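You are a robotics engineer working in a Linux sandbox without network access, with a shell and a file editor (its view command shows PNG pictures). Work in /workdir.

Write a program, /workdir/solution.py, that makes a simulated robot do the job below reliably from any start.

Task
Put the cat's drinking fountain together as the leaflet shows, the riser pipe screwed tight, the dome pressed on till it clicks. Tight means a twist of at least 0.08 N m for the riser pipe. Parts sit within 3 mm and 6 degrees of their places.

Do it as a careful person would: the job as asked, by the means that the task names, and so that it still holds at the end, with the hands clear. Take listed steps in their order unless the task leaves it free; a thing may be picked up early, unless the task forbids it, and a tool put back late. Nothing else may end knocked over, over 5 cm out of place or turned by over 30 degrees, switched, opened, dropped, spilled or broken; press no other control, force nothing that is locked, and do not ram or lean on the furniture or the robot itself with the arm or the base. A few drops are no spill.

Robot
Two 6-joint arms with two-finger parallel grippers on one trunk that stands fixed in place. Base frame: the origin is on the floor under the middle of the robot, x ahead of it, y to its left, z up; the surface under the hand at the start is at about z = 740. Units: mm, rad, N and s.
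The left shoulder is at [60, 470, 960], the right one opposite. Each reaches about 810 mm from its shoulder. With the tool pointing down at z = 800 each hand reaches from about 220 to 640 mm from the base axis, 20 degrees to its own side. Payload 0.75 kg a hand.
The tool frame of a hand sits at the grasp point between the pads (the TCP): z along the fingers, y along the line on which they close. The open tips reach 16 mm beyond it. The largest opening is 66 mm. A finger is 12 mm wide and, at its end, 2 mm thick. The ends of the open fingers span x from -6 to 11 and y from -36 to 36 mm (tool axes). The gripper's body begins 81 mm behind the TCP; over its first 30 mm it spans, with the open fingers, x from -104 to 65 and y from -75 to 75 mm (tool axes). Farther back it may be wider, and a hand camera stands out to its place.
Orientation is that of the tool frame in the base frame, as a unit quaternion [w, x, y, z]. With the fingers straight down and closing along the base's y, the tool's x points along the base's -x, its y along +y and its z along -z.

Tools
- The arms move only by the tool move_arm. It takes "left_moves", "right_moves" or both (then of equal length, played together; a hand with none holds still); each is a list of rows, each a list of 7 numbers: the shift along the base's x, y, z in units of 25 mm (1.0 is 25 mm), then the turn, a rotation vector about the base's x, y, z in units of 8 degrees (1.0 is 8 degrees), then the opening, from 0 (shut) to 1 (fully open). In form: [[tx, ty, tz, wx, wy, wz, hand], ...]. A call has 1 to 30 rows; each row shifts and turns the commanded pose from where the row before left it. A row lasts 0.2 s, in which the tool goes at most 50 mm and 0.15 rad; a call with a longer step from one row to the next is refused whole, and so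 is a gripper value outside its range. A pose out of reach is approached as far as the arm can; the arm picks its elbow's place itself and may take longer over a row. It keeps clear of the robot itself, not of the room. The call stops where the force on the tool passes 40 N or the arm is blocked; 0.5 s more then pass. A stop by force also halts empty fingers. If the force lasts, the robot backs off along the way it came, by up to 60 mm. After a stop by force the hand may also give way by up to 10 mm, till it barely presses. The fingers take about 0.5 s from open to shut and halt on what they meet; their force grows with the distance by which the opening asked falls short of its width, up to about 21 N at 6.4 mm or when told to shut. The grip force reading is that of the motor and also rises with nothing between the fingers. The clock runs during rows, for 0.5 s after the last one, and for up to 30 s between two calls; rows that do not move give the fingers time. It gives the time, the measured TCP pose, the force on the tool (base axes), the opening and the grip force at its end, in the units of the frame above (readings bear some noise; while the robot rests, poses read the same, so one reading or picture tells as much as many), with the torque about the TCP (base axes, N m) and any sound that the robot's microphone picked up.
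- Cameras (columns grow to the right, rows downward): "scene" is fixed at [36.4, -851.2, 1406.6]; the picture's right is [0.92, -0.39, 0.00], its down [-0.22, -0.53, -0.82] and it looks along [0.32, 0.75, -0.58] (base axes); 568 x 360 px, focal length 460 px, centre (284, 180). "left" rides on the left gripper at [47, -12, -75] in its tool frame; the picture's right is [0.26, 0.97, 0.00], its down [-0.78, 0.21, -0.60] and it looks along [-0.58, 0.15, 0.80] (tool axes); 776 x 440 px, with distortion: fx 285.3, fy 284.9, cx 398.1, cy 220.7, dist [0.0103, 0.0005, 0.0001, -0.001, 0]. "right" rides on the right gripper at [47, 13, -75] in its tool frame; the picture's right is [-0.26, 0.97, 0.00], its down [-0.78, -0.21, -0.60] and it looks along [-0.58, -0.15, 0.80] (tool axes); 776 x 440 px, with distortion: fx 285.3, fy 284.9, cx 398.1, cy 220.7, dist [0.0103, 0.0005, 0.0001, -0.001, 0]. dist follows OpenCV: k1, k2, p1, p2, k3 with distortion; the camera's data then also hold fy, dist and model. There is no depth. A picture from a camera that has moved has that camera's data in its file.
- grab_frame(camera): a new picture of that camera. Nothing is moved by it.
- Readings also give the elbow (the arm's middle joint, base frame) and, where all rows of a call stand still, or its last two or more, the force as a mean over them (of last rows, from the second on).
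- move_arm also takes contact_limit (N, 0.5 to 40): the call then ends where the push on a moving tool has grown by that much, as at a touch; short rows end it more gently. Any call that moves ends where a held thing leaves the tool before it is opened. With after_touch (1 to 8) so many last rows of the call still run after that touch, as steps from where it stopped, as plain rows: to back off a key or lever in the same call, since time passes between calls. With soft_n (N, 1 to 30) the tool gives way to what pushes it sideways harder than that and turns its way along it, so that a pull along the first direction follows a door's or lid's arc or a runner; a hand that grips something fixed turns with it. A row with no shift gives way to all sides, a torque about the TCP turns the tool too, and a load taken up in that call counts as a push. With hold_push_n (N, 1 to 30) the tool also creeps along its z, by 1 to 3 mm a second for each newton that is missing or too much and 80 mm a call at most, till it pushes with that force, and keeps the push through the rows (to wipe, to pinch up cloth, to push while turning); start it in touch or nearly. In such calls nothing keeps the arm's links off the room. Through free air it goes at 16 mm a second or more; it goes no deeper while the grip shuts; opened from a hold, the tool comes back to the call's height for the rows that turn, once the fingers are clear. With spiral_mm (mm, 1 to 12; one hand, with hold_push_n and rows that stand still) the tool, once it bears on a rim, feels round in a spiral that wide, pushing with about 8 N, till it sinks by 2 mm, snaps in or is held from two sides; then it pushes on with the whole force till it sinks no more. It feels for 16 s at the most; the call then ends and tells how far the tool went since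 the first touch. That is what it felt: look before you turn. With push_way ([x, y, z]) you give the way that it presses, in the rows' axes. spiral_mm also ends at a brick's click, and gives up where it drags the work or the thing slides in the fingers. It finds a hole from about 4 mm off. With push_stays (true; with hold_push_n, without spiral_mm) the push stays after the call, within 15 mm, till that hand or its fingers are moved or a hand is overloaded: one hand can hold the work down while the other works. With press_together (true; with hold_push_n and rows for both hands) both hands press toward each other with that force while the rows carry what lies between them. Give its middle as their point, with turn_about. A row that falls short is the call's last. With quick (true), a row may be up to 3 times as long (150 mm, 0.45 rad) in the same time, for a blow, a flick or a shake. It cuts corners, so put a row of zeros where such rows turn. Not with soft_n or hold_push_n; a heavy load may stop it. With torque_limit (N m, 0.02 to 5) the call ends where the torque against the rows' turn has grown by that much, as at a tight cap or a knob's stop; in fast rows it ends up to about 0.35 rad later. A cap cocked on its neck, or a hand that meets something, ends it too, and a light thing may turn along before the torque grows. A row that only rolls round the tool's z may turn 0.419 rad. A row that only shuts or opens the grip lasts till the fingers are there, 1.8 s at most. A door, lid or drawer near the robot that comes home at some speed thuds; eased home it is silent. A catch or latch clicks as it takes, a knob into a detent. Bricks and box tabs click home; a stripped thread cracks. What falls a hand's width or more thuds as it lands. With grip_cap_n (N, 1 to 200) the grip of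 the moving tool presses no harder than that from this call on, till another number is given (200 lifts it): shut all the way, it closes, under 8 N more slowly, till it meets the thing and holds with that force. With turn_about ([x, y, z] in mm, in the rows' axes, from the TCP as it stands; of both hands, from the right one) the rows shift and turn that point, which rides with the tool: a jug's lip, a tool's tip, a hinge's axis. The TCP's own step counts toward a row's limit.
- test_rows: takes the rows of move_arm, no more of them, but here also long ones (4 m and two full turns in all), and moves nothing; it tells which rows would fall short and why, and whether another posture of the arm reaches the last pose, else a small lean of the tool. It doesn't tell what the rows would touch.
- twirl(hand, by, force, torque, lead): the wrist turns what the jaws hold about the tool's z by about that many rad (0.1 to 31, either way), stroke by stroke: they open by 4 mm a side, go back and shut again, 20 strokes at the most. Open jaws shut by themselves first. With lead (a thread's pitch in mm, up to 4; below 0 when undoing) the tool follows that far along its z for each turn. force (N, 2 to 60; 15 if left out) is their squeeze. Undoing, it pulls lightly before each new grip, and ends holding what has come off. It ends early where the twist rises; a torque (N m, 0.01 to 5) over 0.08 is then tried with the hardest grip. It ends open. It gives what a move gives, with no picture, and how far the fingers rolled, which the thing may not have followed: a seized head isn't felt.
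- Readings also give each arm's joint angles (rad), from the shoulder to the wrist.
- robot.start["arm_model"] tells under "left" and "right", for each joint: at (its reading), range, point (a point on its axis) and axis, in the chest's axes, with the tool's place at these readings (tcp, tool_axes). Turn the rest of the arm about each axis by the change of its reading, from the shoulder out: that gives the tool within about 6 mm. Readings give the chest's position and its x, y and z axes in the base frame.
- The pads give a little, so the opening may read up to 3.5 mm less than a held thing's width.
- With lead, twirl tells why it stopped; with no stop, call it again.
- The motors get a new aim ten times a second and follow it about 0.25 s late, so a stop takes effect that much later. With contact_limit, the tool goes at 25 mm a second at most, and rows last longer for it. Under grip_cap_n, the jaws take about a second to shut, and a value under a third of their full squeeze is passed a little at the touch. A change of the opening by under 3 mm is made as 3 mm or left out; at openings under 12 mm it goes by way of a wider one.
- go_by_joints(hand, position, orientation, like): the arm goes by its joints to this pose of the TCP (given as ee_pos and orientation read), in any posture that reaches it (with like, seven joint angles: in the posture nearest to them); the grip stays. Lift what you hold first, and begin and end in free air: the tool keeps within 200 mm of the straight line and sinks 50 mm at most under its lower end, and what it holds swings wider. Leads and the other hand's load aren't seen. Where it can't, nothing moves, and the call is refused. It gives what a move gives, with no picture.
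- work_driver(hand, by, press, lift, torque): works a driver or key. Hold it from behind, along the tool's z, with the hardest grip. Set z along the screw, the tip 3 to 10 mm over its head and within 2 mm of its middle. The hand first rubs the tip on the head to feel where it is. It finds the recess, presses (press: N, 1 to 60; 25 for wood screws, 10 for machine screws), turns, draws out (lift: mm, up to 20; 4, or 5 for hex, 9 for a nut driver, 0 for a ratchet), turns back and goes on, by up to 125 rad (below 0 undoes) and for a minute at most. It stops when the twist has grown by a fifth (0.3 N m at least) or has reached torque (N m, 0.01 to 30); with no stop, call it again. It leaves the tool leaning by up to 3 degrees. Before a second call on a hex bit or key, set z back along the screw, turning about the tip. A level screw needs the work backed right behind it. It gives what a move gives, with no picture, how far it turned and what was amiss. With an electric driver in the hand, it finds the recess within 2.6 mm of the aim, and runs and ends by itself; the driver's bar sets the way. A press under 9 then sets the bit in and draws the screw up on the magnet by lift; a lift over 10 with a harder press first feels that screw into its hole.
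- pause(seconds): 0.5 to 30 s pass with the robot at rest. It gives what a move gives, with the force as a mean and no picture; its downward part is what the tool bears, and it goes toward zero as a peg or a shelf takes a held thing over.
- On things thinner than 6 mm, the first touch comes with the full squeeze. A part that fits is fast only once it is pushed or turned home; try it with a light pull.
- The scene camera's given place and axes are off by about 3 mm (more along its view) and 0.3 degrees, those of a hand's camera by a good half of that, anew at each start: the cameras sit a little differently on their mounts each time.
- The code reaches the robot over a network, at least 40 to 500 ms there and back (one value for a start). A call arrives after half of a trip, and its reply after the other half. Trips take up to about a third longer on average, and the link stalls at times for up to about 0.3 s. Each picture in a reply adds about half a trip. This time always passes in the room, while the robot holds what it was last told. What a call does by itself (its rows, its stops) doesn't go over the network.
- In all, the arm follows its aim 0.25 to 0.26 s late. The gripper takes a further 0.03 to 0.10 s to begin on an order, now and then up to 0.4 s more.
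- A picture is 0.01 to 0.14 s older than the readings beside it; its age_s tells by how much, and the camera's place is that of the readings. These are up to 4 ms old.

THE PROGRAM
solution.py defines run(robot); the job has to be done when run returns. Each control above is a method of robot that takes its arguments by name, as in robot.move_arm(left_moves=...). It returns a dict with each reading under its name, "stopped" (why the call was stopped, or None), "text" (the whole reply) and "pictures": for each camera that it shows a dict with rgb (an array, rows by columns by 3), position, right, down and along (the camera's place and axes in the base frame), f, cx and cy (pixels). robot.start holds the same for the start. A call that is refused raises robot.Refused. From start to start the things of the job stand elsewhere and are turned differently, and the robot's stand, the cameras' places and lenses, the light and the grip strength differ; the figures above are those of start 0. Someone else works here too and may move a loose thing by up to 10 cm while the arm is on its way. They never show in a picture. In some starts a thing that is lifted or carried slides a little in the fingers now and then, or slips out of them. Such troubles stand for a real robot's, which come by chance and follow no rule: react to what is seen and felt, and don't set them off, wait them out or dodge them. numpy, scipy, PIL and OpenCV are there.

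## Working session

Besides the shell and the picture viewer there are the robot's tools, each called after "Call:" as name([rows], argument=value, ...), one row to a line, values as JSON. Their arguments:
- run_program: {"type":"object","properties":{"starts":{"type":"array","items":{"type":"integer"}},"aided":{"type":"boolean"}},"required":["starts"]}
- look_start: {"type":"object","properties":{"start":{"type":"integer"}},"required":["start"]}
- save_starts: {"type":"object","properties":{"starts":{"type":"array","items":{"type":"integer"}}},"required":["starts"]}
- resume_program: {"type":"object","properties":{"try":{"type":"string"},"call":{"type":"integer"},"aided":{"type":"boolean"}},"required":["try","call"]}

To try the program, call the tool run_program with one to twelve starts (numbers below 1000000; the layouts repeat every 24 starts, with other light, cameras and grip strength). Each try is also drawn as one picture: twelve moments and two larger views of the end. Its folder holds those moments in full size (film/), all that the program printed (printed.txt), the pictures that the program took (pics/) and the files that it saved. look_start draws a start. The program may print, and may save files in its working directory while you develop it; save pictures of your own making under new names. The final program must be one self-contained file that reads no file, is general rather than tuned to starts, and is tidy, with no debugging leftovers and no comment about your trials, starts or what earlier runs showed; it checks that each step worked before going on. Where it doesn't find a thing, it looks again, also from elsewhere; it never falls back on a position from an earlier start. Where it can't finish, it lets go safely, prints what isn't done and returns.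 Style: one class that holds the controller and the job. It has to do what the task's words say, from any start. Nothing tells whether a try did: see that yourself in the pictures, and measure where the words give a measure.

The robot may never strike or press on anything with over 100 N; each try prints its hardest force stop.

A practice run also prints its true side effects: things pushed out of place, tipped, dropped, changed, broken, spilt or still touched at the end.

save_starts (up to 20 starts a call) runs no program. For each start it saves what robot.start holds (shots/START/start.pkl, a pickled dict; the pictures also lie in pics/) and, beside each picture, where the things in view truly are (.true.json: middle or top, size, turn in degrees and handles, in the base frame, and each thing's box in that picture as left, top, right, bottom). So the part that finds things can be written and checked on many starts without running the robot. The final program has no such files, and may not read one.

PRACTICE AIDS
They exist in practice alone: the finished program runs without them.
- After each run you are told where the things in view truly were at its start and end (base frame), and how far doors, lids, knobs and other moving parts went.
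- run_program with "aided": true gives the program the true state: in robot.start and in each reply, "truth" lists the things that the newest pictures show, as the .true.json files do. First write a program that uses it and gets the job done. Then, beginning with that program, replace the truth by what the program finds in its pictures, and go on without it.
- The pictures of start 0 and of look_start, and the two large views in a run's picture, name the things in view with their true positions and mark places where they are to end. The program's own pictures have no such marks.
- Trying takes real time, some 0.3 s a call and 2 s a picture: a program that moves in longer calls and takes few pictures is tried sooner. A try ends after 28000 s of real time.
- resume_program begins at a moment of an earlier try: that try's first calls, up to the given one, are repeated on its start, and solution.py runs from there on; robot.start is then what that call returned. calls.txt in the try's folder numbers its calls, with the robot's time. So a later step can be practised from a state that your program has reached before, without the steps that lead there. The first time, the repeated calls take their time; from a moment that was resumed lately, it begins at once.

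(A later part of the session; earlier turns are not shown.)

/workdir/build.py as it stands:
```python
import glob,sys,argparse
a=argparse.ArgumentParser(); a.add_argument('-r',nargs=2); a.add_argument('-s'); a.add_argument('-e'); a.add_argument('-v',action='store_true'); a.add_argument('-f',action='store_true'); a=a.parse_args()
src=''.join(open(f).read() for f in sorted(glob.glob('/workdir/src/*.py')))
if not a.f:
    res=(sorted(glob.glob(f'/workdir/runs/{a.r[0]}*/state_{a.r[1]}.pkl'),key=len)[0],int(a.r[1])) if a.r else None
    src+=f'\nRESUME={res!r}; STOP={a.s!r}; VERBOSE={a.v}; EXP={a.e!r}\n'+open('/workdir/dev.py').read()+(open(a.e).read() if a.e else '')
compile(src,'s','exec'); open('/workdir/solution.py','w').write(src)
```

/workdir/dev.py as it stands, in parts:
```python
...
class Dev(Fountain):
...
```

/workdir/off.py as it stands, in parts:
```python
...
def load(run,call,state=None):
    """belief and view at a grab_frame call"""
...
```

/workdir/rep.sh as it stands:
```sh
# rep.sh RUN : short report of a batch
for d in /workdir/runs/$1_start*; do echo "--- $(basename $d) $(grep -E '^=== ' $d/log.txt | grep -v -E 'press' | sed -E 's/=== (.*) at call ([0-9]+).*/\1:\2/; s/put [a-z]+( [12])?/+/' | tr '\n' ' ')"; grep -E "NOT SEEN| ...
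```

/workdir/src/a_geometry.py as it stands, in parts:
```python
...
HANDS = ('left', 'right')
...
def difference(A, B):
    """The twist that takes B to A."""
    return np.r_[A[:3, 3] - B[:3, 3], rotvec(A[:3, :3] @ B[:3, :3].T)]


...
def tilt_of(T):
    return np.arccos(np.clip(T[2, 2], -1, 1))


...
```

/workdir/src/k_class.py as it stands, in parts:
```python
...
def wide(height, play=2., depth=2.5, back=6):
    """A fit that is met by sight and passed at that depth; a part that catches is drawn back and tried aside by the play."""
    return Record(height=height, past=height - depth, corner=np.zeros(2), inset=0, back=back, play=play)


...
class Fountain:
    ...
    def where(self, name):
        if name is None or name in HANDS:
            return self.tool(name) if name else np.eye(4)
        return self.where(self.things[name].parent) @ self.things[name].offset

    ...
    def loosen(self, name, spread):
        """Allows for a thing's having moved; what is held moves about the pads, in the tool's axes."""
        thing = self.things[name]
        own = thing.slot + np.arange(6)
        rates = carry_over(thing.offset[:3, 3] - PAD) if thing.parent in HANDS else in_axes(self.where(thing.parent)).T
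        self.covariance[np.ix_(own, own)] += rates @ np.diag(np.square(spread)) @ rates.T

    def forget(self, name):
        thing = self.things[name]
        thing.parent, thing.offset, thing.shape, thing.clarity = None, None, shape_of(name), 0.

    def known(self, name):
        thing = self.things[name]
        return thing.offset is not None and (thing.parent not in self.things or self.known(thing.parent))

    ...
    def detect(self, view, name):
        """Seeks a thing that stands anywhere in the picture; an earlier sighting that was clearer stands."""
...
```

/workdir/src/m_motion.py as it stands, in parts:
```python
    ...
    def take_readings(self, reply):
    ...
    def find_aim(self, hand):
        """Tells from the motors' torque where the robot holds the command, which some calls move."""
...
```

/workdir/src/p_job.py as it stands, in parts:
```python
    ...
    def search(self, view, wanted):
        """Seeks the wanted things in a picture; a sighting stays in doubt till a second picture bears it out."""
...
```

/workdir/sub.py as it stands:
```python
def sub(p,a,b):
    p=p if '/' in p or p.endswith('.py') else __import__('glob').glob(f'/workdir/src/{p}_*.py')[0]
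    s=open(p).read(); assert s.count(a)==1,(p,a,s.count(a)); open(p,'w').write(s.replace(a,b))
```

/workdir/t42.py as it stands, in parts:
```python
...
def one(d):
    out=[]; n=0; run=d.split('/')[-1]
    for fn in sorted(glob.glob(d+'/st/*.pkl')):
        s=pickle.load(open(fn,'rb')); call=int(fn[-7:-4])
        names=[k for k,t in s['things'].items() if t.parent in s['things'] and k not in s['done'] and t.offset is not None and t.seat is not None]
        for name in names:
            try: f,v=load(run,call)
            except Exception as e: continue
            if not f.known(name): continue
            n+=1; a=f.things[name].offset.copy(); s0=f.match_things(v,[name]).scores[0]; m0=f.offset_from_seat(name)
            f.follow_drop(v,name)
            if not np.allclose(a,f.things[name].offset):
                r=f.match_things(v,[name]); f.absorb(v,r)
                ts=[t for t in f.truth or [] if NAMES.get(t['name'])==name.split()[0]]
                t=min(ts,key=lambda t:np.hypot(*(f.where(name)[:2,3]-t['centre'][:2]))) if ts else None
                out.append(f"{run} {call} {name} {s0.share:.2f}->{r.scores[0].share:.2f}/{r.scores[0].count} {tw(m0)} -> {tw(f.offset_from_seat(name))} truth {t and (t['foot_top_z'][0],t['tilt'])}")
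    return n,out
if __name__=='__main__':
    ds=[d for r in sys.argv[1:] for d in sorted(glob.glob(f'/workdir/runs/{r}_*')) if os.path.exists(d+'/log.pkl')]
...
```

Call:
run_program(starts=[140], aided=true)

```text
start 140: the program ran to its end; ended at 1006 s after 515 calls; force stops 0; side effects: none; picture: runs/053_start140/film.png
truly, at the start (base frame, mm): fountain basin middle [526.0, -66.0, 771.0], turned -77.0 degrees; water pump middle [477.0, 124.0, 764.0], turned -83.0 degrees; foam block middle [422.0, 164.0, 759.0], turned -143.0 degrees; foam block middle [409.0, 107.0, 759.0], turned -85.0 degrees; filter deck middle [596.0, 205.0, 752.0], turned -91.0 degrees; carbon filter middle [445.0, 300.0, 751.0], turned -94.0 degrees; carbon filter middle [445.0, 223.0, 751.0], turned -88.0 degrees; drinking dish middle [610.0, -388.0, 757.0], turned -93.0 degrees; spacer middle [251.0, -370.0, 751.0], turned -150.0 degrees; cascade saucer middle [461.0, -309.0, 753.0], turned -93.0 degrees; riser pipe middle [432.0, -402.0, 791.0], turned -93.0 degrees; bubbler dome middle [450.0, -473.0, 755.0], turned -93.0 degrees; dish tray middle [545.0, -385.0, 749.0], turned -93.0 degrees; filter tray middle [528.0, 206.0, 745.0], turned -91.0 degrees
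truly, at the end (base frame, mm): fountain basin middle [306.0, -6.0, 771.0], turned -39.0 degrees; filter deck middle [307.0, -6.0, 790.0], turned -38.0 degrees; carbon filter middle [350.0, -40.0, 794.0], turned 142.0 degrees; carbon filter middle [264.0, 29.0, 794.0], turned 141.0 degrees; drinking dish middle [307.0, -6.0, 809.0], turned -39.0 degrees; spacer middle [306.0, -6.0, 833.0], turned -100.0 degrees; cascade saucer middle [306.0, -7.0, 853.0], turned -46.0 degrees; riser pipe middle [306.0, -6.0, 826.0], turned 145.0 degrees; bubbler dome middle [306.0, -6.0, 874.0], turned 51.0 degrees; dish tray middle [545.0, -385.0, 749.0], turned -93.0 degrees; filter tray middle [528.0, 206.0, 745.0], turned -91.0 degrees
done up to ['dome']
```

```bash
cd /workdir; bash rep.sh 053; sed -n '/=== deck/,/=== filter 1/p' runs/053_start140/log.txt | cut -c1-200 | head -90
```

```text
--- 053_start140 basin:31 pump:60 +:72 foam 1:88 +:99 foam 2:115 +:124 pipe:138 +:151 deck:260 +:272 filter 1:322 +:331 filter 2:346 +:356 dish:373 +:387 spacer:410 +:423 saucer:446 +:455 dome:477 +:486 end:515 
   [43] move_arm None ["right hand out of reach, approached as far as the arm can: row 1 (row 1: the arm can't take that pose from this posture; short by 0.0 mm and 0.07 
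The fountain is put together.
=== deck at call 260, t 533.0
   plan deck left cost 33 lean 0.1 seat [ 0.  0. 42.] 3.14 room 37.6 9.5
   [261] right at [ 293.8 -400.3  993.2] miss [ 3.7 -0.2  3.2  0.4 -0.5  0.1] gap 66.1 F [4.3, 1.8, 1.4] t 538.1 
   [262] left at [313.2  -5.1 901.6] miss [ 2.   0.2 -1.4  0.1 -0.   0.4] gap 66.1 F [0.9, -2.6, 2.3] t 542.5 
   [263] left saw basin:181/0.70 deck:179/0.75 pipe:53/0.96 foam 1:19/0.89 foam 2:28/1.00 S 3 cam [ 0.1  0.2  0.2  0.  -0.   0.1]
   plan deck left cost 33 lean 0.1 seat [ 0.  0. 42.] 3.14 room 37.7 9.4
   [264] left at [597.1 207.  811. ] miss [-0.4  0.8 -1.1  0.1 -0.1  0.1] gap 66.1 F [-12.5, 5.2, 0.3] t 548.7 
   [265] left saw deck:460/0.92 S 1 cam [-0.2  0.1 -0.2 -0.  -0.  -0. ]
   [266] left at [598.2 206.  780.5] miss [-0.1 -0.2 -0.9 -0.1 -0.  -0.1] gap 46.1 F [-11.2, 6.1, 1.5] t 551.1 
   [267] left saw deck:430/0.88 S 0 cam [-0.  0.  0. -0. -0.  0.]
   [268] left at [598.7 206.  767.3] miss [ 0.2 -0.2 -0.1 -0.   0.2  0. ] gap 46.1 F [-12.1, 7.1, 1.8] t 553.5 
   [269] left grip 0 gap 29.0 27.9
   [270] left at [599.1 206.9 791.4] miss [-0.1  0.7 -0.9  0.2 -0.  -0.1] gap 29.0 F [3.8, -2.9, -4.7] t 556.8 
   [271] left at [594.4 210.2 819.6] miss [-0.7  1.4 -1.9  0.3  0.  -0.1] gap 29.0 F [15.4, -7.4, -3.9] t 558.8 
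   [272] left saw deck:384/0.80 S 0 cam [-0.  0.  0. -0.  0.  0.]
      truth foam 2 [279.0, 15.0, 761.0] [746.0, 776.0] -39.0 0 err [1.9 1.  0.1] 0.8
      truth pipe [306.0, -6.0, 826.0] [778.0, 873.0] 144.0 0 err [1.8 1.  0.7] 87.7
      truth deck [591.0, 210.0, 805.0] [795.0, 814.0] -91.0 1 err [1.2 2.8 1.4] 0.5
=== put deck at call 272, t 558.8
   [273] left at [311.7  -3.9 916.3] miss [ 0.5  0.9  0.1 -0.2  0.1  0. ] gap 28.4 F [0.8, -1.6, 2.0] t 565.2 
   [274] left saw deck:391/0.70 S 12 cam [ 0. -0.  0. -0. -0. -0.]
   [275] left at [312.3  -6.1 901. ] miss [ 1.2 -0.9 -0.2 -0.  -0.1  0.2] gap 28.4 F [0.8, -2.0, 1.6] t 568.9 
   [276] left saw deck:391/0.70 S 0 cam [ 0. -0.  0. -0. -0. -0.]
      deck off seat [ 1.4 -1.4 95.6  0.1 -0.2  0.3]
   [277] left at [310.7  -5.6 901.8] miss [-0.4 -0.4  0.5  0.2  0.2 -0.2] gap 28.4 F [4.1, -8.2, -3.8] t 571.6 
   [278] left saw deck:391/0.71 S 0 cam [ 0. -0.  0. -0. -0. -0.]
      deck off seat [-0.2 -0.4 96.5  0.2  0.1 -0.2]
   [279] left at [311.2  -5.4 886. ] miss [ 0.1 -0.1 -1.8  0.3  0.1 -0. ] gap 28.4 F [-1.7, 3.7, -0.7] t 575.3 
   [280] left saw deck:391/0.69 S 0 cam [-0.  0.  0. -0.  0. -0.]
      deck off seat [-0.  -0.  81.   0.3  0.1  0.1]
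    tuck deck 80 0
   [281] left at [311.2  -1.4 893.4] miss [ 0.7 -0.6  1.2  0.4 -0.  -0.2] gap 28.4 F [3.3, -8.9, -2.7] t 579.4 
   [282] left saw deck:391/0.71 S 0 cam [-0. -0. -0. -0.  0. -0.]
   [283] left at [311.2  -1.7 883.4] miss [ 0.7 -0.8 -0.3  0.4  0.1  0.2] gap 28.4 F [0.5, 0.8, 1.3] t 582.7 
   [284] left at [311.3  -2.7 882.9] miss [ 0.6 -0.3 -0.8 -0.1 -0.   0.1] gap 28.4 F [2.1, -2.7, -4.6] t 584.3 
   [285] left at [311.9  -6.7 881.1] miss [ 0.8 -1.5 -1.2 -0.4 -0.1  0.2] gap 28.4 F [-4.8, 10.8, -1.5] t 586.4 
   [286] left at [311.1  -5.  875.1] miss [ 0.1  0.2 -1.6  0.3  0.2 -0. ] gap 28.4 F [-1.8, 2.7, 0.4] t 588.1 
   [287] left saw deck:379/0.69 S 0 cam [ 0. -0.  0. -0. -0. -0.]
      deck off seat [-0.3  0.1 69.7  0.2  0.2 -0. ]
   [288] left at [311.7  -7.  831. ] miss [ 0.9 -1.6  0.7  0.1  0.1 -0.1] gap 28.4 F [0.2, -1.5, 2.7] t 593.1 
   [289] left saw deck:305/0.64 S 0 cam [-0. -0.  0. -0.  0. -0.]
      deck off seat [ 0.9 -1.4 25.3  0.1  0.1 -0.1]
   [290] left at [311.6  -6.6 830.5] miss [ 0.8 -1.2  0.2 -0.1 -0.   0.2] gap 28.4 F [5.1, -10.9, -3.6] t 596.6 
   [291] left saw deck:300/0.69 S 0 cam [ 0. -0. -0. -0. -0. -0.]
      deck off seat [ 0.8 -1.2 25.2 -0.2 -0.   0.3]
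   [292] left at [313.   -7.2 819.7] miss [ 2.3 -1.8  8.4 -0.5 -0.5  0. ] gap 28.6 F [0.8, -0.6, 13.5] t 601.3 
   [293] left saw deck:301/0.65 S 15 cam [ 0.  0. -0.  0.  0. -0.]
      deck off seat [ 2.7 -2.5 14.7 -1.8 -2.1  0.3]
   [294] left at [313.   -6.6 825. ] miss [ 0.1  0.8 -0.6  0.3 -0.  -0.1] gap 28.4 F [1.3, -1.6, -6.6] t 605.3 
   [295] left at [311.2  -5.1 829.8] miss [ 0.1  0.4  0.  -0.3 -0.2  0.1] gap 28.3 F [-4.0, 6.3, 0.0] t 607.1 
   [296] left saw deck:292/0.76 S 36 cam [-0. -0. -0. -0.  0. -0.]
      deck off seat [ 0.9  0.4 24.8  0.3 -1.5  1.3]
   [297] left at [311.   -6.1 830. ] miss [-0.2 -0.5  0.3 -0.  -0.1  0.2] gap 28.3 F [-4.8, 10.2, -0.6] t 610.0 
   [298] left saw deck:305/0.69 S 1 cam [-0. -0. -0. -0.  0. -0.]
      deck off seat [ 0.  -0.6 25.6  0.1 -0.2  0.4]
   [299] left at [312.4  -7.6 823.1] miss [ 1.4 -1.9 12.4 -0.4 -0.3 -0.1] gap 28.4 F [-2.3, 3.7, 15.6] t 614.6 
   [300] left saw deck:303/0.63 S 28 cam [-0.  0. -0.  0.  0. -0.]
      deck off seat [ 1.2 -2.6 18.7 -2.3  0.9  0.6]
   [301] left at [313.2 -10.2 833.1] miss [ 0.8 -2.4  4.  -0.1  0.1  0.2] gap 28.3 F [2.9, -5.3, -5.4] t 618.5 
   [302] left at [309.6  -4.3 830.8] miss [ 0.3  0.5  1.5  0.  -0.   0.5] gap 28.3 F [0.8, -0.2, 1.6] t 620.2 
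   [303] left saw deck:296/0.72 S 7 cam [ 0. -0. -0. -0.  0. -0.]
      deck off seat [-1.6  2.  26.7  0.6 -0.2  0.7]
   [304] left at [309.9  -5.7 829.4] miss [ 0.5 -1.   0.3 -0.2  0.  -0.1] gap 28.3 F [6.0, -12.0, -2.9] t 622.9 
   [305] left saw deck:302/0.71 S 1 cam [ 0. -0. -0. -0.  0. -0.]
      deck off seat [-1.   0.4 25.6  0.  -0.   0. ]
   [306] left at [310.9  -5.6 816.2] miss [ 1.6 -0.9  6.2 -0.3 -0.3 -0.2] gap 28.3 F [1.8, -1.2, 7.4] t 626.8 
   [307] left saw basin:43/0.58 S 0 cam [ 0. -0.  0. -0. -0.  0.]
   [307] left saw deck:289/0.52 S 2 cam [-0.  0. -0.  0.  0.  0.]
      deck off seat [-0.6  0.2 12.5  2.9  4.3  0.7]
   [308] left at [311.4  -6.6 823.6] miss [ 0.6 -0.7  1.3  0.3  0.1  0.1] gap 28.3 F [0.0, -0.5, -5.0] t 630.9 
   [309] left at [312.5  -7.  829.3] miss [ 1.1 -0.7  0.3  0.1  0.1  0.2] gap 28.3 F [5.8, -10.3, -4.0] t 632.8 
   [310] left saw deck:297/0.52 S 0 cam [ 0.  0.  0.  0. -0.  0.]
      deck off seat [ 2.7 -1.9 25.1  0.1  0.1  0.2]
   [311] left at [312.8  -8.4 820.5] miss [ 1.5 -2.2 10.5 -0.3 -0.1  0.2] gap 28.3 F [-2.5, 2.9, 15.6] t 637.5 
   [312] left saw deck:306/0.64 S 0 cam [ 0.  0.  0.  0. -0.  0.]
      deck off seat [ 2.4 -3.8 15.8 -0.4 -2.2  0.3]
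   [313] left at [313.1  -9.1 827.6] miss [ 0.4 -0.8  0.9  0.6  0.1 -0. ] gap 28.1 F [2.2, -5.4, -5.0] t 641.7 
   [314] left at [309.7  -5.1 831.3] miss [-0.4  1.1  1.5  0.1  0.2 -0. ] gap 28.1 F [4.9, -11.4, -3.4] t 643.3 
   [315] left saw deck:298/0.70 S 0 cam [-0. -0. -0.  0.  0.  0.]
      deck off seat [-1.7 -0.5 26.6 -0.1  0.1 -0. ]
   [316] left at [310.7  -5.7 809.7] miss [ 0.7  0.5 -1.1  0.1 -0.   0. ] gap 28.1 F [1.0, 1.1, 1.3] t 647.2 
   [317] left saw deck:291/0.70 S 0 cam [-0. -0. -0. -0.  0. -0.]
      deck off seat [-0.5 -1.1  4.5  0.  -0.  -0. ]
   [318] left at [310.9  -6.4 804.9] miss [-0.3 -1.7  3.1 -0.3 -0.2 -0.2] gap 28.3 F [-0.1, -2.1, 6.8] t 650.2 
   [319] left grip 37 gap 37.3 0.4
   [320] left at [312.5  -8.6 852.7] miss [ 1.4 -2.3  3.4 -0.4 -0.2  0. ] gap 37.1 F [1.1, -2.3, -3.8] t 653.5 
   [321] left at [313.   -8.2 880.5] miss [ 0.5  0.4  2.9  0.2 -0.1 -0.3] gap 66.1 F [0.0, 0.3, -4.0] t 655.0 
   [322] left saw basin:125/0.78 deck:367/0.91 pipe:60/0.98 S 6 cam [ 0.   0.1  0.6 -0.  -0.  -0. ]
      deck off seat [ 0.5 -0.4  0.7 -0.   0.4  0.1]
      truth pipe [306.0, -7.0, 826.0] [778.0, 873.0] 146.0 0 err [1.8 1.1 0.5] 85.7
```

```bash
cd /workdir; cat > t43.py <<'E'
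import glob,re,sys,numpy as np
np.set_printoptions(precision=1,suppress=True,linewidth=200)
name,nxt=sys.argv[1],sys.argv[2]
num=lambda s:np.array(s.replace('-',' -').split(),float)
for d in sorted(sum((glob.glob(f'runs/{r}_*') for r in sys.argv[3:]),[])):
    try: t=open(d+'/log.txt').read(); t=t[t.index('=== put '+name):t.index('=== '+nxt)]
    except Exception: continue
    y=re.search(r'truth '+name+r' \[.*?\] \[.*?\] (\S+)',t); yaw=np.radians(float(y[1])) if y else 0
    R=np.array([[np.cos(yaw),np.sin(yaw)],[-np.sin(yaw),np.cos(yaw)]])
    L=t[:t.rindex('grip')].split('\n'); offs=[num(m[1]) for l in L if (m:=re.search(r'off seat \[(.*?)\]',l))]
    last=[l for l in L if ' at [' in l][-1]; miss=num(re.search(r'miss \[(.*?)\]',last)[1]); F=re.search(r'F (\[.*?\])',last)[1]
    a,b=offs[-2:]
    print(d[5:].ljust(13),len([o for o in offs if o[2]<30]),'before',R@a[:2],a[2],a[5],'after',R@b[:2],b[2],'hi',R@[-b[4],b[3]],'last miss z',miss[2],F)
E
python t43.py deck 'filter 1' 043 044 045 048 051 053
```

```text
043_start74   2 before [ 0.  -0.4] 24.0 0.1 after [-0.7  0.1] 11.5 hi [0.2 0.2] last miss z 3.3 [-0.6, 3.0, 7.9]
043_start75   2 before [-0.  -0.4] 25.4 -0.3 after [-0.3  0. ] 10.3 hi [-0.2  0.1] last miss z 2.9 [0.3, -2.3, 8.7]
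043_start76   6 before [0.6 1.2] 21.8 0.0 after [0.7 0.4] 10.7 hi [0.1 0.2] last miss z 3.5 [-1.3, -2.1, 7.2]
043_start77   2 before [ 0.2 -0.6] 24.6 -0.2 after [-0.3 -0.6] 11.0 hi [-0.2  0.1] last miss z 3.1 [-0.5, 0.3, 8.6]
043_start78   2 before [ 0.2 -0.1] 23.4 -0.1 after [-0.1  0.7] 14.1 hi [ 0.1 -0.2] last miss z 3.7 [3.2, -4.8, 9.1]
043_start79   2 before [-0.5 -0.5] 24.0 -0.1 after [0.1 0. ] 10.6 hi [-0.1 -0.7] last miss z 3.0 [0.5, -0.9, 8.9]
043_start80   2 before [0.4 0.5] 23.2 -0.4 after [-0.   0.2] 10.8 hi [-0.   0.1] last miss z 3.8 [-3.7, 5.6, 6.7]
043_start81   2 before [-0.9  0.4] 24.1 -0.4 after [-1.2 -0.1] 11.1 hi [-1.9  0.6] last miss z 2.8 [-0.7, -3.2, 9.6]
043_start82   2 before [-0.5 -0. ] 25.3 -0.2 after [-0.3 -0.4] 12.6 hi [ 0.3 -0.2] last miss z 3.7 [-4.1, 6.5, 5.5]
043_start83   2 before [-0.6  0.8] 27.1 -0.1 after [-0.1  1.5] 13.8 hi [-0.2  0.1] last miss z 3.4 [2.5, -4.7, 6.8]
043_start84   2 before [-0.8  0.4] 24.9 0.0 after [-0.9  1.3] 12.7 hi [-0.   0.3] last miss z 2.5 [-1.3, 3.1, 7.5]
043_start85   2 before [-0.8 -0.1] 24.3 0.4 after [-0.7  0.2] 10.2 hi [-1.2 -1.1] last miss z 3.2 [0.9, -1.0, 11.1]
045_start86   2 before [0.4 0.2] 22.9 0.0 after [-0.7 -0.1] 10.6 hi [0.1 0.3] last miss z 2.8 [-2.7, 7.4, 5.9]
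045_start87   2 before [ 0.6 -0.2] 26.4 -0.1 after [ 0.3 -0.6] 10.9 hi [-0.  -0.2] last miss z 3.5 [1.0, -1.9, 8.1]
045_start88   2 before [-0.5 -0.8] 20.5 -0.0 after [-1.4 -0.9] 9.8 hi [-0.2 -0.2] last miss z 3.5 [-0.2, 1.9, 8.7]
045_start89   3 before [-0.3  1.4] 27.2 -0.2 after [-0.1  0.8] 12.3 hi [0. 0.] last miss z 3.1 [1.9, -2.6, 9.4]
045_start90   2 before [-0.6  0.1] 24.0 -0.1 after [-0.5  0.2] 12.7 hi [-0.2 -0. ] last miss z 2.9 [0.1, 2.9, 5.8]
045_start91   2 before [-0.1 -1.1] 21.8 -0.3 after [-0.4 -0.2] 10.9 hi [ 0.1 -1.9] last miss z 3.5 [0.5, -1.3, 10.4]
045_start92   2 before [-0.2 -0.1] 24.7 0.4 after [ 0.2 -0.1] 14.8 hi [-0.9 -3.6] last miss z 3.1 [1.4, -2.4, 9.4]
045_start93   2 before [0.7 0.3] 26.1 0.0 after [0.2 0.3] 15.8 hi [-0.7 -3.6] last miss z 5.0 [3.1, -4.9, 0.2]
045_start94   2 before [ 0.6 -0.2] 25.0 0.3 after [-0.   1.1] 12.9 hi [-0.1  0.2] last miss z 3.9 [2.8, -4.5, 8.5]
045_start95   2 before [0.4 0.3] 26.2 0.1 after [0.3 0.8] 13.3 hi [0.  0.1] last miss z 2.7 [1.0, -2.2, 7.2]
045_start96   2 before [-0.1 -0.5] 24.2 0.2 after [-1.   0.9] 15.3 hi [-2.1 -0.1] last miss z 3.7 [-1.3, 1.6, 9.9]
045_start97   4 before [ 1.2 -0.2] 23.7 -0.1 after [ 0.8 -1. ] 9.9 hi [ 0.1 -0.4] last miss z 3.7 [-1.6, 3.7, 8.5]
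048_start100  2 before [ 0.7 -0.3] 24.6 0.1 after [ 0.2 -0.1] 9.1 hi [ 0.1 -0.1] last miss z 2.4 [-0.4, 1.7, 7.0]
048_start101  2 before [ 0.6 -0.2] 25.3 -0.3 after [0.2 0. ] 15.1 hi [-0.2 -3.2] last miss z 2.4 [1.7, -1.2, 7.9]
048_start102  2 before [-0.3  0.2] 24.7 -0.2 after [-0.1  0.6] 12.6 hi [0. 0.] last miss z 3.4 [-1.9, 4.1, 7.2]
048_start103  2 before [-0.9 -0.8] 25.9 -0.6 after [ 0.3 -0.1] 11.9 hi [ 0.8 -0.4] last miss z 3.3 [-0.8, 4.9, 6.2]
048_start104  2 before [-0.3 -0.1] 25.3 0.2 after [-0.6  0.3] 9.3 hi [-0.1  0.2] last miss z 3.6 [0.0, -0.5, 8.3]
048_start105  3 before [-0.8 -0.9] 24.0 -0.0 after [-0.6 -0.4] 12.6 hi [ 0.  -0.3] last miss z 2.8 [0.1, -1.2, 5.6]
048_start106  2 before [ 0.  -0.8] 26.9 -0.3 after [-1.2  0.4] 10.3 hi [0.3 0.3] last miss z 3.9 [-5.2, 9.4, 5.9]
048_start107  2 before [1.2 0.3] 25.8 -0.1 after [0.5 0.2] 11.7 hi [0.1 0.1] last miss z 3.3 [-1.4, 4.5, 6.4]
048_start108  2 before [-0.3  0.4] 22.9 -0.1 after [0.6 1.1] 11.4 hi [0.2 0.3] last miss z 3.3 [-1.6, 2.9, 7.5]
048_start109  2 before [ 0.1 -0.1] 24.9 0.1 after [0.5 0.3] 12.0 hi [0.1 0. ] last miss z 3.2 [-1.0, 1.4, 8.5]
048_start98   2 before [-0.1  0.8] 26.5 0.1 after [-0.3 -0.3] 11.7 hi [ 0.  -0.1] last miss z 3.5 [0.6, 0.5, 4.4]
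048_start99   2 before [-0.  -0.3] 25.4 -0.4 after [-1.2 -1.4] 10.5 hi [-0.1 -0.1] last miss z 3.6 [-2.8, 4.9, 5.5]
051_start124  2 before [0.9 0. ] 23.7 -0.2 after [ 0.9 -0.1] 11.5 hi [-0.1  0.1] last miss z 3.1 [-4.7, 4.6, 5.3]
053_start140  13 before [-1.  -1.5] 26.6 -0.0 after [ 0.3 -1.2] 4.5 hi [0. 0.] last miss z 3.1 [-0.1, -2.1, 6.8]
```

```bash
cd /workdir; python - <<'E'
from sub import sub
sub('k','wide(20, depth=8)','wide(20, depth=15)')
E
cat > e2.py <<'E'

EXP=None
_work=Dev.work
def work(s):
    s.take_readings(s.robot.start)
    for h in HANDS: s.find_aim(h)
    s.arms['left'].opening=0; s.loosen('basin',[2,2,0,0,0,.02]); s.forget('deck'); s.things['deck'].fallen=True
    _work(s)
Dev.work=work
E
python build.py -v -r 053_start140 260 -e e2.py
```

```text
(no output)
```

Call:
resume_program(try="052_start140", call=256, aided=true)

```text
start 140: the program ran to its end; ended at 1003 s after 236 calls; force stops 0; side effects: none; picture: runs/054_start140/film.png
truly, at the start (base frame, mm): fountain basin middle [526.0, -66.0, 771.0], turned -77.0 degrees; water pump middle [477.0, 124.0, 764.0], turned -83.0 degrees; foam block middle [422.0, 164.0, 759.0], turned -143.0 degrees; foam block middle [409.0, 107.0, 759.0], turned -85.0 degrees; filter deck middle [596.0, 205.0, 752.0], turned -91.0 degrees; carbon filter middle [445.0, 300.0, 751.0], turned -94.0 degrees; carbon filter middle [445.0, 223.0, 751.0], turned -88.0 degrees; drinking dish middle [610.0, -388.0, 757.0], turned -93.0 degrees; spacer middle [251.0, -370.0, 751.0], turned -150.0 degrees; cascade saucer middle [461.0, -309.0, 753.0], turned -93.0 degrees; riser pipe middle [432.0, -402.0, 791.0], turned -93.0 degrees; bubbler dome middle [450.0, -473.0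, 755.0], turned -93.0 degrees; dish tray middle [545.0, -385.0, 749.0], turned -93.0 degrees; filter tray middle [528.0, 206.0, 745.0], turned -91.0 degrees
truly, at the end (base frame, mm): fountain basin middle [306.0, -4.0, 771.0], turned -38.0 degrees; filter deck middle [307.0, -3.0, 790.0], turned 142.0 degrees; carbon filter middle [264.0, 31.0, 794.0], turned -38.0 degrees; carbon filter middle [351.0, -37.0, 794.0], turned 142.0 degrees; drinking dish middle [307.0, -3.0, 809.0], turned -38.0 degrees; spacer middle [306.0, -4.0, 833.0], turned -98.0 degrees; cascade saucer middle [306.0, -4.0, 853.0], turned -46.0 degrees; riser pipe middle [306.0, -3.0, 826.0], turned 145.0 degrees; bubbler dome middle [306.0, -3.0, 874.0], turned 43.0 degrees; dish tray middle [545.0, -385.0, 749.0], turned -93.0 degrees; filter tray middle [528.0, 206.0, 745.0], turned -91.0 degrees
done up to ['dome']
```

```bash
cd /workdir; bash rep.sh 054; sed -n '/=== deck/,/=== put deck/p' runs/054_start140/log.txt | cut -c1-200 | head -50;  python t43.py deck 'filter 1' 054; sed -n '/=== put deck/,/=== filter 1/p' runs/054_start140/log.txt | grep -v -E 'cand|try' | cut -c1-170 | tail -22
```

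```text
--- 054_start140 deck:260 +:276 filter 1:300 +:311 filter 2:326 +:339 dish:355 +:369 spacer:399 +:410 saucer:430 +:440 dome:459 +:469 end:496 
The fountain is put together.
=== deck at call 260, t 567.5
   [261] left at [297.5 269.2 996.7] miss [-2.5 -0.8 -3.4 -0.5  0.1 -0.6] gap 66.1 F [4.8, -4.1, 0.6] t 572.6 
        try [('basin', 39, 0.33), ('filter 1', 98, 0.91), ('filter 2', 98, 0.0)] 0
        try [('basin', 39, 0.33), ('filter 1', 98, 0.91)] 0
        try [('filter 1', 98, 0.91)] 0
   [262] left saw filter 1:98/0.91 S 0 cam [ 0.1 -0.2 -0.  -0.  -0.  -0. ]
        cand ['deck'] [416.2 108.2] 86 0.94 3 0.35
   [263] left at [369.5 271.2 991.9] miss [-0.5  1.1 -8.1  0.3  0.6 -0.5] gap 0.0 F [-5.8, 4.1, -1.9] t 576.8 
        try [('basin', 52, 0.31), ('filter 1', 76, 0.88), ('filter 2', 73, 0.0)] 0
        try [('basin', 52, 0.31), ('filter 1', 76, 0.88)] 0
        try [('filter 1', 76, 0.87)] 0
   [264] left saw filter 1:76/0.87 S 0 cam [ 0.   0.1 -0.1  0.   0.   0. ]
        cand ['deck'] [418.3 106.8] 238 0.95 2 0.74
   [264] left saw deck:238/0.95 S 2 cam [ 0.  -0.  -0.1  0.   0.   0. ]
   plan deck left cost 18 lean 0.0 seat [ 0.  0. 42.] 0.0 room 7.2 9.5
   [265] left at [311.1  -8.9 902.7] miss [ 0.4 -0.2 -0.4  0.   0.1 -0. ] gap 65.9 F [0.3, -1.8, 2.8] t 582.7 
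        try [('basin', 195, 0.75), ('deck', 274, 1.0), ('saucer', 52, 0.92), ('pipe', 51, 0.8), ('foam 2', 23, 1.0), ('pump', 34, 0.88)] 3
   [266] left saw basin:195/0.75 deck:274/1.00 saucer:52/0.92 pipe:51/0.80 foam 2:23/1.00 pump:34/0.88 S 3 cam [ 0.2  0.1  0.4 -0.  -0.   0. ]
   plan deck left cost 18 lean 0.0 seat [ 0.  0. 42.] 0.0 room 7.5 9.9
   [267] left at [418.7 102.5 816.4] miss [-2.1 -0.3 -2.9 -0.   0.1 -0. ] gap 65.9 F [2.3, -0.8, 2.6] t 588.0 
        try [('basin', 41, 0.24), ('deck', 423, 0.95), ('filter 2', 98, 0.01)] 4
        try [('basin', 41, 0.22), ('deck', 423, 0.95)] 3
        try [('deck', 423, 0.95)] 1
   [268] left saw deck:423/0.95 S 1 cam [-0. -0. -0. -0.  0. -0.]
   [269] left at [418.8 102.4 787.4] miss [-2.3 -0.6 -1.1 -0.1  0.3  0. ] gap 44.8 F [1.5, -1.2, 2.1] t 590.4 
        try [('deck', 391, 0.87), ('filter 2', 71, 0.04)] 2
        try [('deck', 391, 0.87)] 1
   [270] left saw deck:391/0.87 S 1 cam [ 0.   0.   0.1 -0.   0.   0. ]
   [271] left at [419.3 102.4 774.9] miss [-1.6 -0.3  0.4 -0.   0.2 -0. ] gap 44.8 F [-4.8, 5.6, 1.6] t 592.8 
   [272] left at [420.4 102.3 775.2] miss [-0.6 -0.5  0.7  0.  -0.  -0.2] gap 44.8 F [-3.5, 4.3, 1.4] t 594.4 
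   [273] left grip 0 gap 29.3 27.4
   [274] left at [419.2 102.5 798.3] miss [-1.1  0.6 -2.   0.2  0.4  0.1] gap 29.3 F [1.0, -0.8, -4.6] t 597.6 
   [275] left at [417.7 104.  826.7] miss [-1.5  1.5 -1.5  0.   0.2  0.1] gap 29.3 F [-0.7, 0.3, -5.5] t 599.6 
        try [('deck', 333, 0.72)] 0
        cand ['deck'] [415.7 106.5] 336 0.75 0 0.42
        cand ['deck'] [414.8 107. ] 332 0.73 0 0.42
        cand ['deck'] [415.7 106.5] 336 0.76 0 0.42
        cand ['deck'] [414.8 107. ] 332 0.73 0 0.42
        cand ['deck'] [414.8 107. ] 332 0.72 0 0.42
        cand ['deck'] [416.  106.1] 337 0.54 2 0.42
        cand ['deck'] [414.8 107. ] 332 0.73 0 0.42
        try [('basin', 23, 0.52), ('deck', 333, 0.73), ('filter 2', 75, 0.04)] 2
        try [('basin', 23, 0.52), ('deck', 333, 0.73)] 2
   [276] left saw basin:23/0.52 deck:333/0.73 S 2 cam [ 0.2  0.2 -0.4  0.  -0.   0. ]
      truth foam 2 [280.0, 16.0, 761.0] [746.0, 776.0] -38.0 0 err [0.8 0.7 0.1] 0.3
      truth pipe [306.0, -5.0, 826.0] [778.0, 873.0] 145.0 0 err [1.8 0.9 0.7] 87.3
      truth deck [414.0, 105.0, 812.0] [802.0, 821.0] 146.0 1 err [1.  2.3 1.3] 0.3
=== put deck at call 276, t 599.6
054_start140  2 before [-0.5  0.9] 25.0 0.2 after [-0.6  0.3] 1.0 hi [ 0.1 -0. ] last miss z 3.5 [2.0, -2.7, 9.1]
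   [288] left at [311.5  -6.9 887.4] miss [ 1.3 -2.8  3.3 -0.6 -0.2  0.1] gap 29.3 F [-4.4, 8.0, -1.3] t 622.7 
   [289] left at [311.   -9.4 881.5] miss [ 0.4 -2.4 -0.9 -0.4 -0.   0.2] gap 29.3 F [-4.4, 11.3, -2.7] t 624.9 
   [290] left at [309.8  -7.8 876.1] miss [-0.7 -0.8 -0.8 -0.2  0.   0.2] gap 29.3 F [3.0, -7.4, -0.7] t 626.6 
   [291] left saw deck:321/0.76 S 0 cam [-0. -0.  0. -0.  0. -0.]
      deck off seat [-0.7 -0.6 70.7 -0.2  0.   0.1]
   [292] left at [310.3  -8.3 830.6] miss [-0.  -1.3  0.2  0.1  0.2  0.2] gap 29.3 F [-0.2, -0.5, 1.8] t 630.7 
   [293] left saw deck:213/0.69 S 0 cam [-0. -0.  0. -0.  0. -0.]
      deck off seat [-0.2 -1.  25.   0.1  0.2  0.2]
   [294] left at [310.4  -7.5 806.3] miss [ 0.1 -0.4  1.8 -0.1  0.1 -0.2] gap 29.3 F [-0.3, -1.7, 5.3] t 635.7 
   [295] left saw basin:42/1.00 S 2 cam [ 0.2  0.   0.6 -0.   0.  -0. ]
   [295] left saw deck:200/0.67 S 0 cam [ 0.  0.  0. -0. -0.  0.]
      deck off seat [ 0.3 -0.6  1.   0.1  0.1 -0.4]
   [296] left at [310.6  -7.9 806. ] miss [ 0.5 -0.8  3.5 -0.1  0.  -0.2] gap 29.3 F [2.0, -2.7, 9.1] t 639.3 
   [297] left grip 37 gap 37.3 0.1
   [298] left at [310.3  -8.1 849.6] miss [-0.2 -0.  -0.1  0.1  0.2  0. ] gap 37.3 F [-0.6, 0.6, -4.4] t 642.6 
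   [299] left at [310.1  -8.1 875. ] miss [-0.2  0.   0.4  0.1 -0.  -0.1] gap 66.1 F [0.4, 0.9, -4.0] t 644.1 
   [300] left saw basin:106/0.87 deck:323/0.93 saucer:53/0.94 pipe:60/0.97 S 3 cam [ 0.  -0.   0.4  0.  -0.   0. ]
      deck off seat [ 0.5 -0.7  1.   0.5 -0.  -0.5]
      truth pipe [306.0, -5.0, 826.0] [778.0, 873.0] 145.0 0 err [1.4 1.1 0.6] 87.6
      truth deck [306.0, -6.0, 790.0] [782.0, 799.0] 142.0 0 err [ 2.   1.4 -0.2] 0.1
      truth filter 1 [446.0, 300.0, 751.0] [744.0, 759.0] -94.0 0 err [-0.7  2.1  0.4] 0.9
=== filter 1 at call 300, t 644.1
```

```bash
cd /workdir; cat > t44.py <<'E'
from off import *
import os,re,copy
from multiprocessing import Pool
def one(d):
    run=d.split('/')[-1]; st=int(re.search(r'=== basin at call (\d+)',open(d+'/log.txt').read())[1]); out=[]
    calls=[int(f[-7:-4]) for f in sorted(glob.glob(d+'/st/*.pkl')) if int(f[-7:-4])<=st][:8]
    views=[load(run,c,st) for c in calls]
    for name in ('pump','foam 1','pipe','deck','filter 1','dish','spacer','saucer','dome'):
        res=[]
        for fallen in (False,True):
            r=None
            for f,v in views:
                t=f.things[name]
                if not f.known(name): continue
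                T0=f.where(name); keep=t.offset,t.clarity,f.covariance.copy(),copy.deepcopy(f.arms),{n:o.offset for n,o in f.things.items()}
                f.forget(name); t.fallen=fallen; f.detect(v,name)
                if f.known(name): e=difference(f.where(name),T0); r=(round(float(np.hypot(*e[:2])),1),round(float(e[2]),1),round(float(np.degrees(tilt_of(f.where(name)))),1))
                t.offset,t.clarity,f.covariance,f.arms=keep[:4]; t.fallen=False
                for n,o in keep[4].items(): f.things[n].offset=o
                if r: break
            res.append(r)
        out.append((run,name,*res))
    return out
if __name__=='__main__':
    ds=sorted(glob.glob('/workdir/runs/048_*'))[int(sys.argv[1]):int(sys.argv[2])]
    R=sum(Pool(2).map(one,ds),[])
    for name in ('pump','foam 1','pipe','deck','filter 1','dish','spacer','saucer','dome'):
        print(name.ljust(9),' '.join(f"{r[2] and r[2][0]}>{r[3]}".replace(' ','') for r in R if r[1]==name))
E
OMP_NUM_THREADS=1 timeout 570 python t44.py 0 12
```

```text
pump      0.4>(1.5,2.2,0.1) 0.7>(1.9,1.7,0.0) 0.3>(1.3,1.9,0.1) 1.0>(2.3,1.8,0.1) 1.5>(2.8,1.8,0.1) 0.5>(1.9,1.8,0.1) 0.5>(1.8,1.9,0.1) 1.1>(2.1,2.6,0.2) 0.6>(1.6,2.0,0.1) 0.2>(2.2,1.9,1.3) 0.5>(1.9,1.7,0.0) 0.3>(1.7,1.8,0.1)
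foam 1    0.7>(1.5,1.9,0.2) 0.1>(1.4,3.9,0.3) 0.8>(0.7,3.6,0.8) 0.2>(1.9,3.1,2.5) 0.6>(1.7,1.8,0.1) 0.3>(0.9,1.8,0.2) 0.3>(1.3,1.9,0.2) 0.7>(1.4,3.2,0.1) 1.5>(0.9,2.0,0.2) 0.3>(1.7,4.1,0.1) 0.4>(2.3,4.6,0.1) 0.5>(0.4,1.8,0.1)
pipe      0.4>(4.7,1.0,3.0) 2.3>(1.3,2.9,2.3) 0.5>(3.1,1.3,2.4) 0.0>(4.5,1.3,2.9) 0.4>(3.6,1.2,2.7) 1.2>(3.1,3.4,2.8) 0.2>(3.8,1.3,2.7) 1.5>(1.5,1.5,2.1) 0.2>(4.8,1.3,3.2) 0.2>(0.7,1.8,0.8) 0.1>(4.0,1.2,2.6) 1.4>(3.5,3.2,3.0)
deck      0.7>(0.2,1.4,0.4) 0.3>(0.3,-0.1,0.2) 0.2>(0.8,1.5,0.3) 0.4>(0.5,0.9,0.5) 1.3>(1.1,-0.4,0.2) 0.3>(0.2,0.3,0.3) 0.4>(0.3,0.6,0.2) 0.2>(0.2,0.1,0.2) 1.8>(0.9,2.1,0.7) 0.1>(0.3,0.5,0.1) 0.4>(0.9,0.8,0.1) 0.4>(0.5,0.2,0.1)
filter 1  0.4>(1.4,3.7,0.3) 0.1>(1.1,1.7,0.3) 0.3>(0.9,1.5,0.3) 0.4>(1.0,1.6,0.2) 0.5>(1.3,1.5,0.4) 0.2>(1.2,1.7,0.2) 0.4>(0.8,1.8,0.3) 0.5>(1.3,2.5,0.6) 1.2>(0.2,1.8,0.2) 0.5>(0.6,1.4,0.3) 0.1>(1.2,1.5,0.2) 0.3>(1.0,1.6,0.3)
dish      0.1>(8.5,0.5,5.5) 1.6>(1.9,-0.7,0.8) 0.3>(1.6,0.9,0.9) 0.8>(9.1,0.7,5.5) 1.0>(8.7,0.5,5.9) 3.8>(2.9,2.6,1.0) 1.2>(8.3,0.7,5.8) 1.0>(0.9,-0.2,0.1) 5.6>(2.5,1.1,4.4) 0.9>(1.5,1.7,0.2) 1.3>(0.8,0.6,0.3) 7.3>(5.0,1.0,5.1)
spacer    0.4>(1.9,2.0,0.1) 1.3>(2.4,1.9,0.0) 0.1>(1.1,5.7,0.2) 0.5>(1.4,1.9,0.1) 0.6>(2.9,5.3,0.5) 1.7>(0.4,3.5,0.1) 0.5>(1.9,1.9,0.1) 1.1>(2.5,2.0,0.0) 1.7>(365.6,1.8,0.1) 0.4>(1.9,1.9,0.1) 0.2>(0.6,1.9,0.2) 1.4>(2.6,4.3,0.1)
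saucer    0.0>(0.9,1.4,0.5) 1.5>(2.2,2.8,0.6) 0.2>(1.0,1.6,0.5) 0.8>(1.6,1.4,0.5) 0.8>(1.4,1.3,0.5) 1.4>(0.4,3.2,0.1) 0.5>(1.0,1.3,0.5) 0.6>(1.4,1.2,0.5) 1.1>(0.5,1.9,0.1) 1.1>(3.3,2.3,0.2) 0.4>(3.3,2.5,0.2) 0.6>(1.5,3.7,0.2)
dome      0.2>(1.5,1.7,0.1) 1.6>(2.5,3.7,0.0) 1.0>(0.9,1.8,0.0) 0.1>(1.1,1.7,0.1) 0.6>(1.7,1.7,0.1) 1.3>(1.5,3.2,0.1) 0.4>(1.3,1.7,0.1) 0.6>(1.6,1.6,0.1) 1.7>(0.9,1.6,0.1) 0.5>(0.9,1.6,0.2) 0.3>(1.1,1.7,0.1) 1.6>(2.7,3.7,0.1)
```

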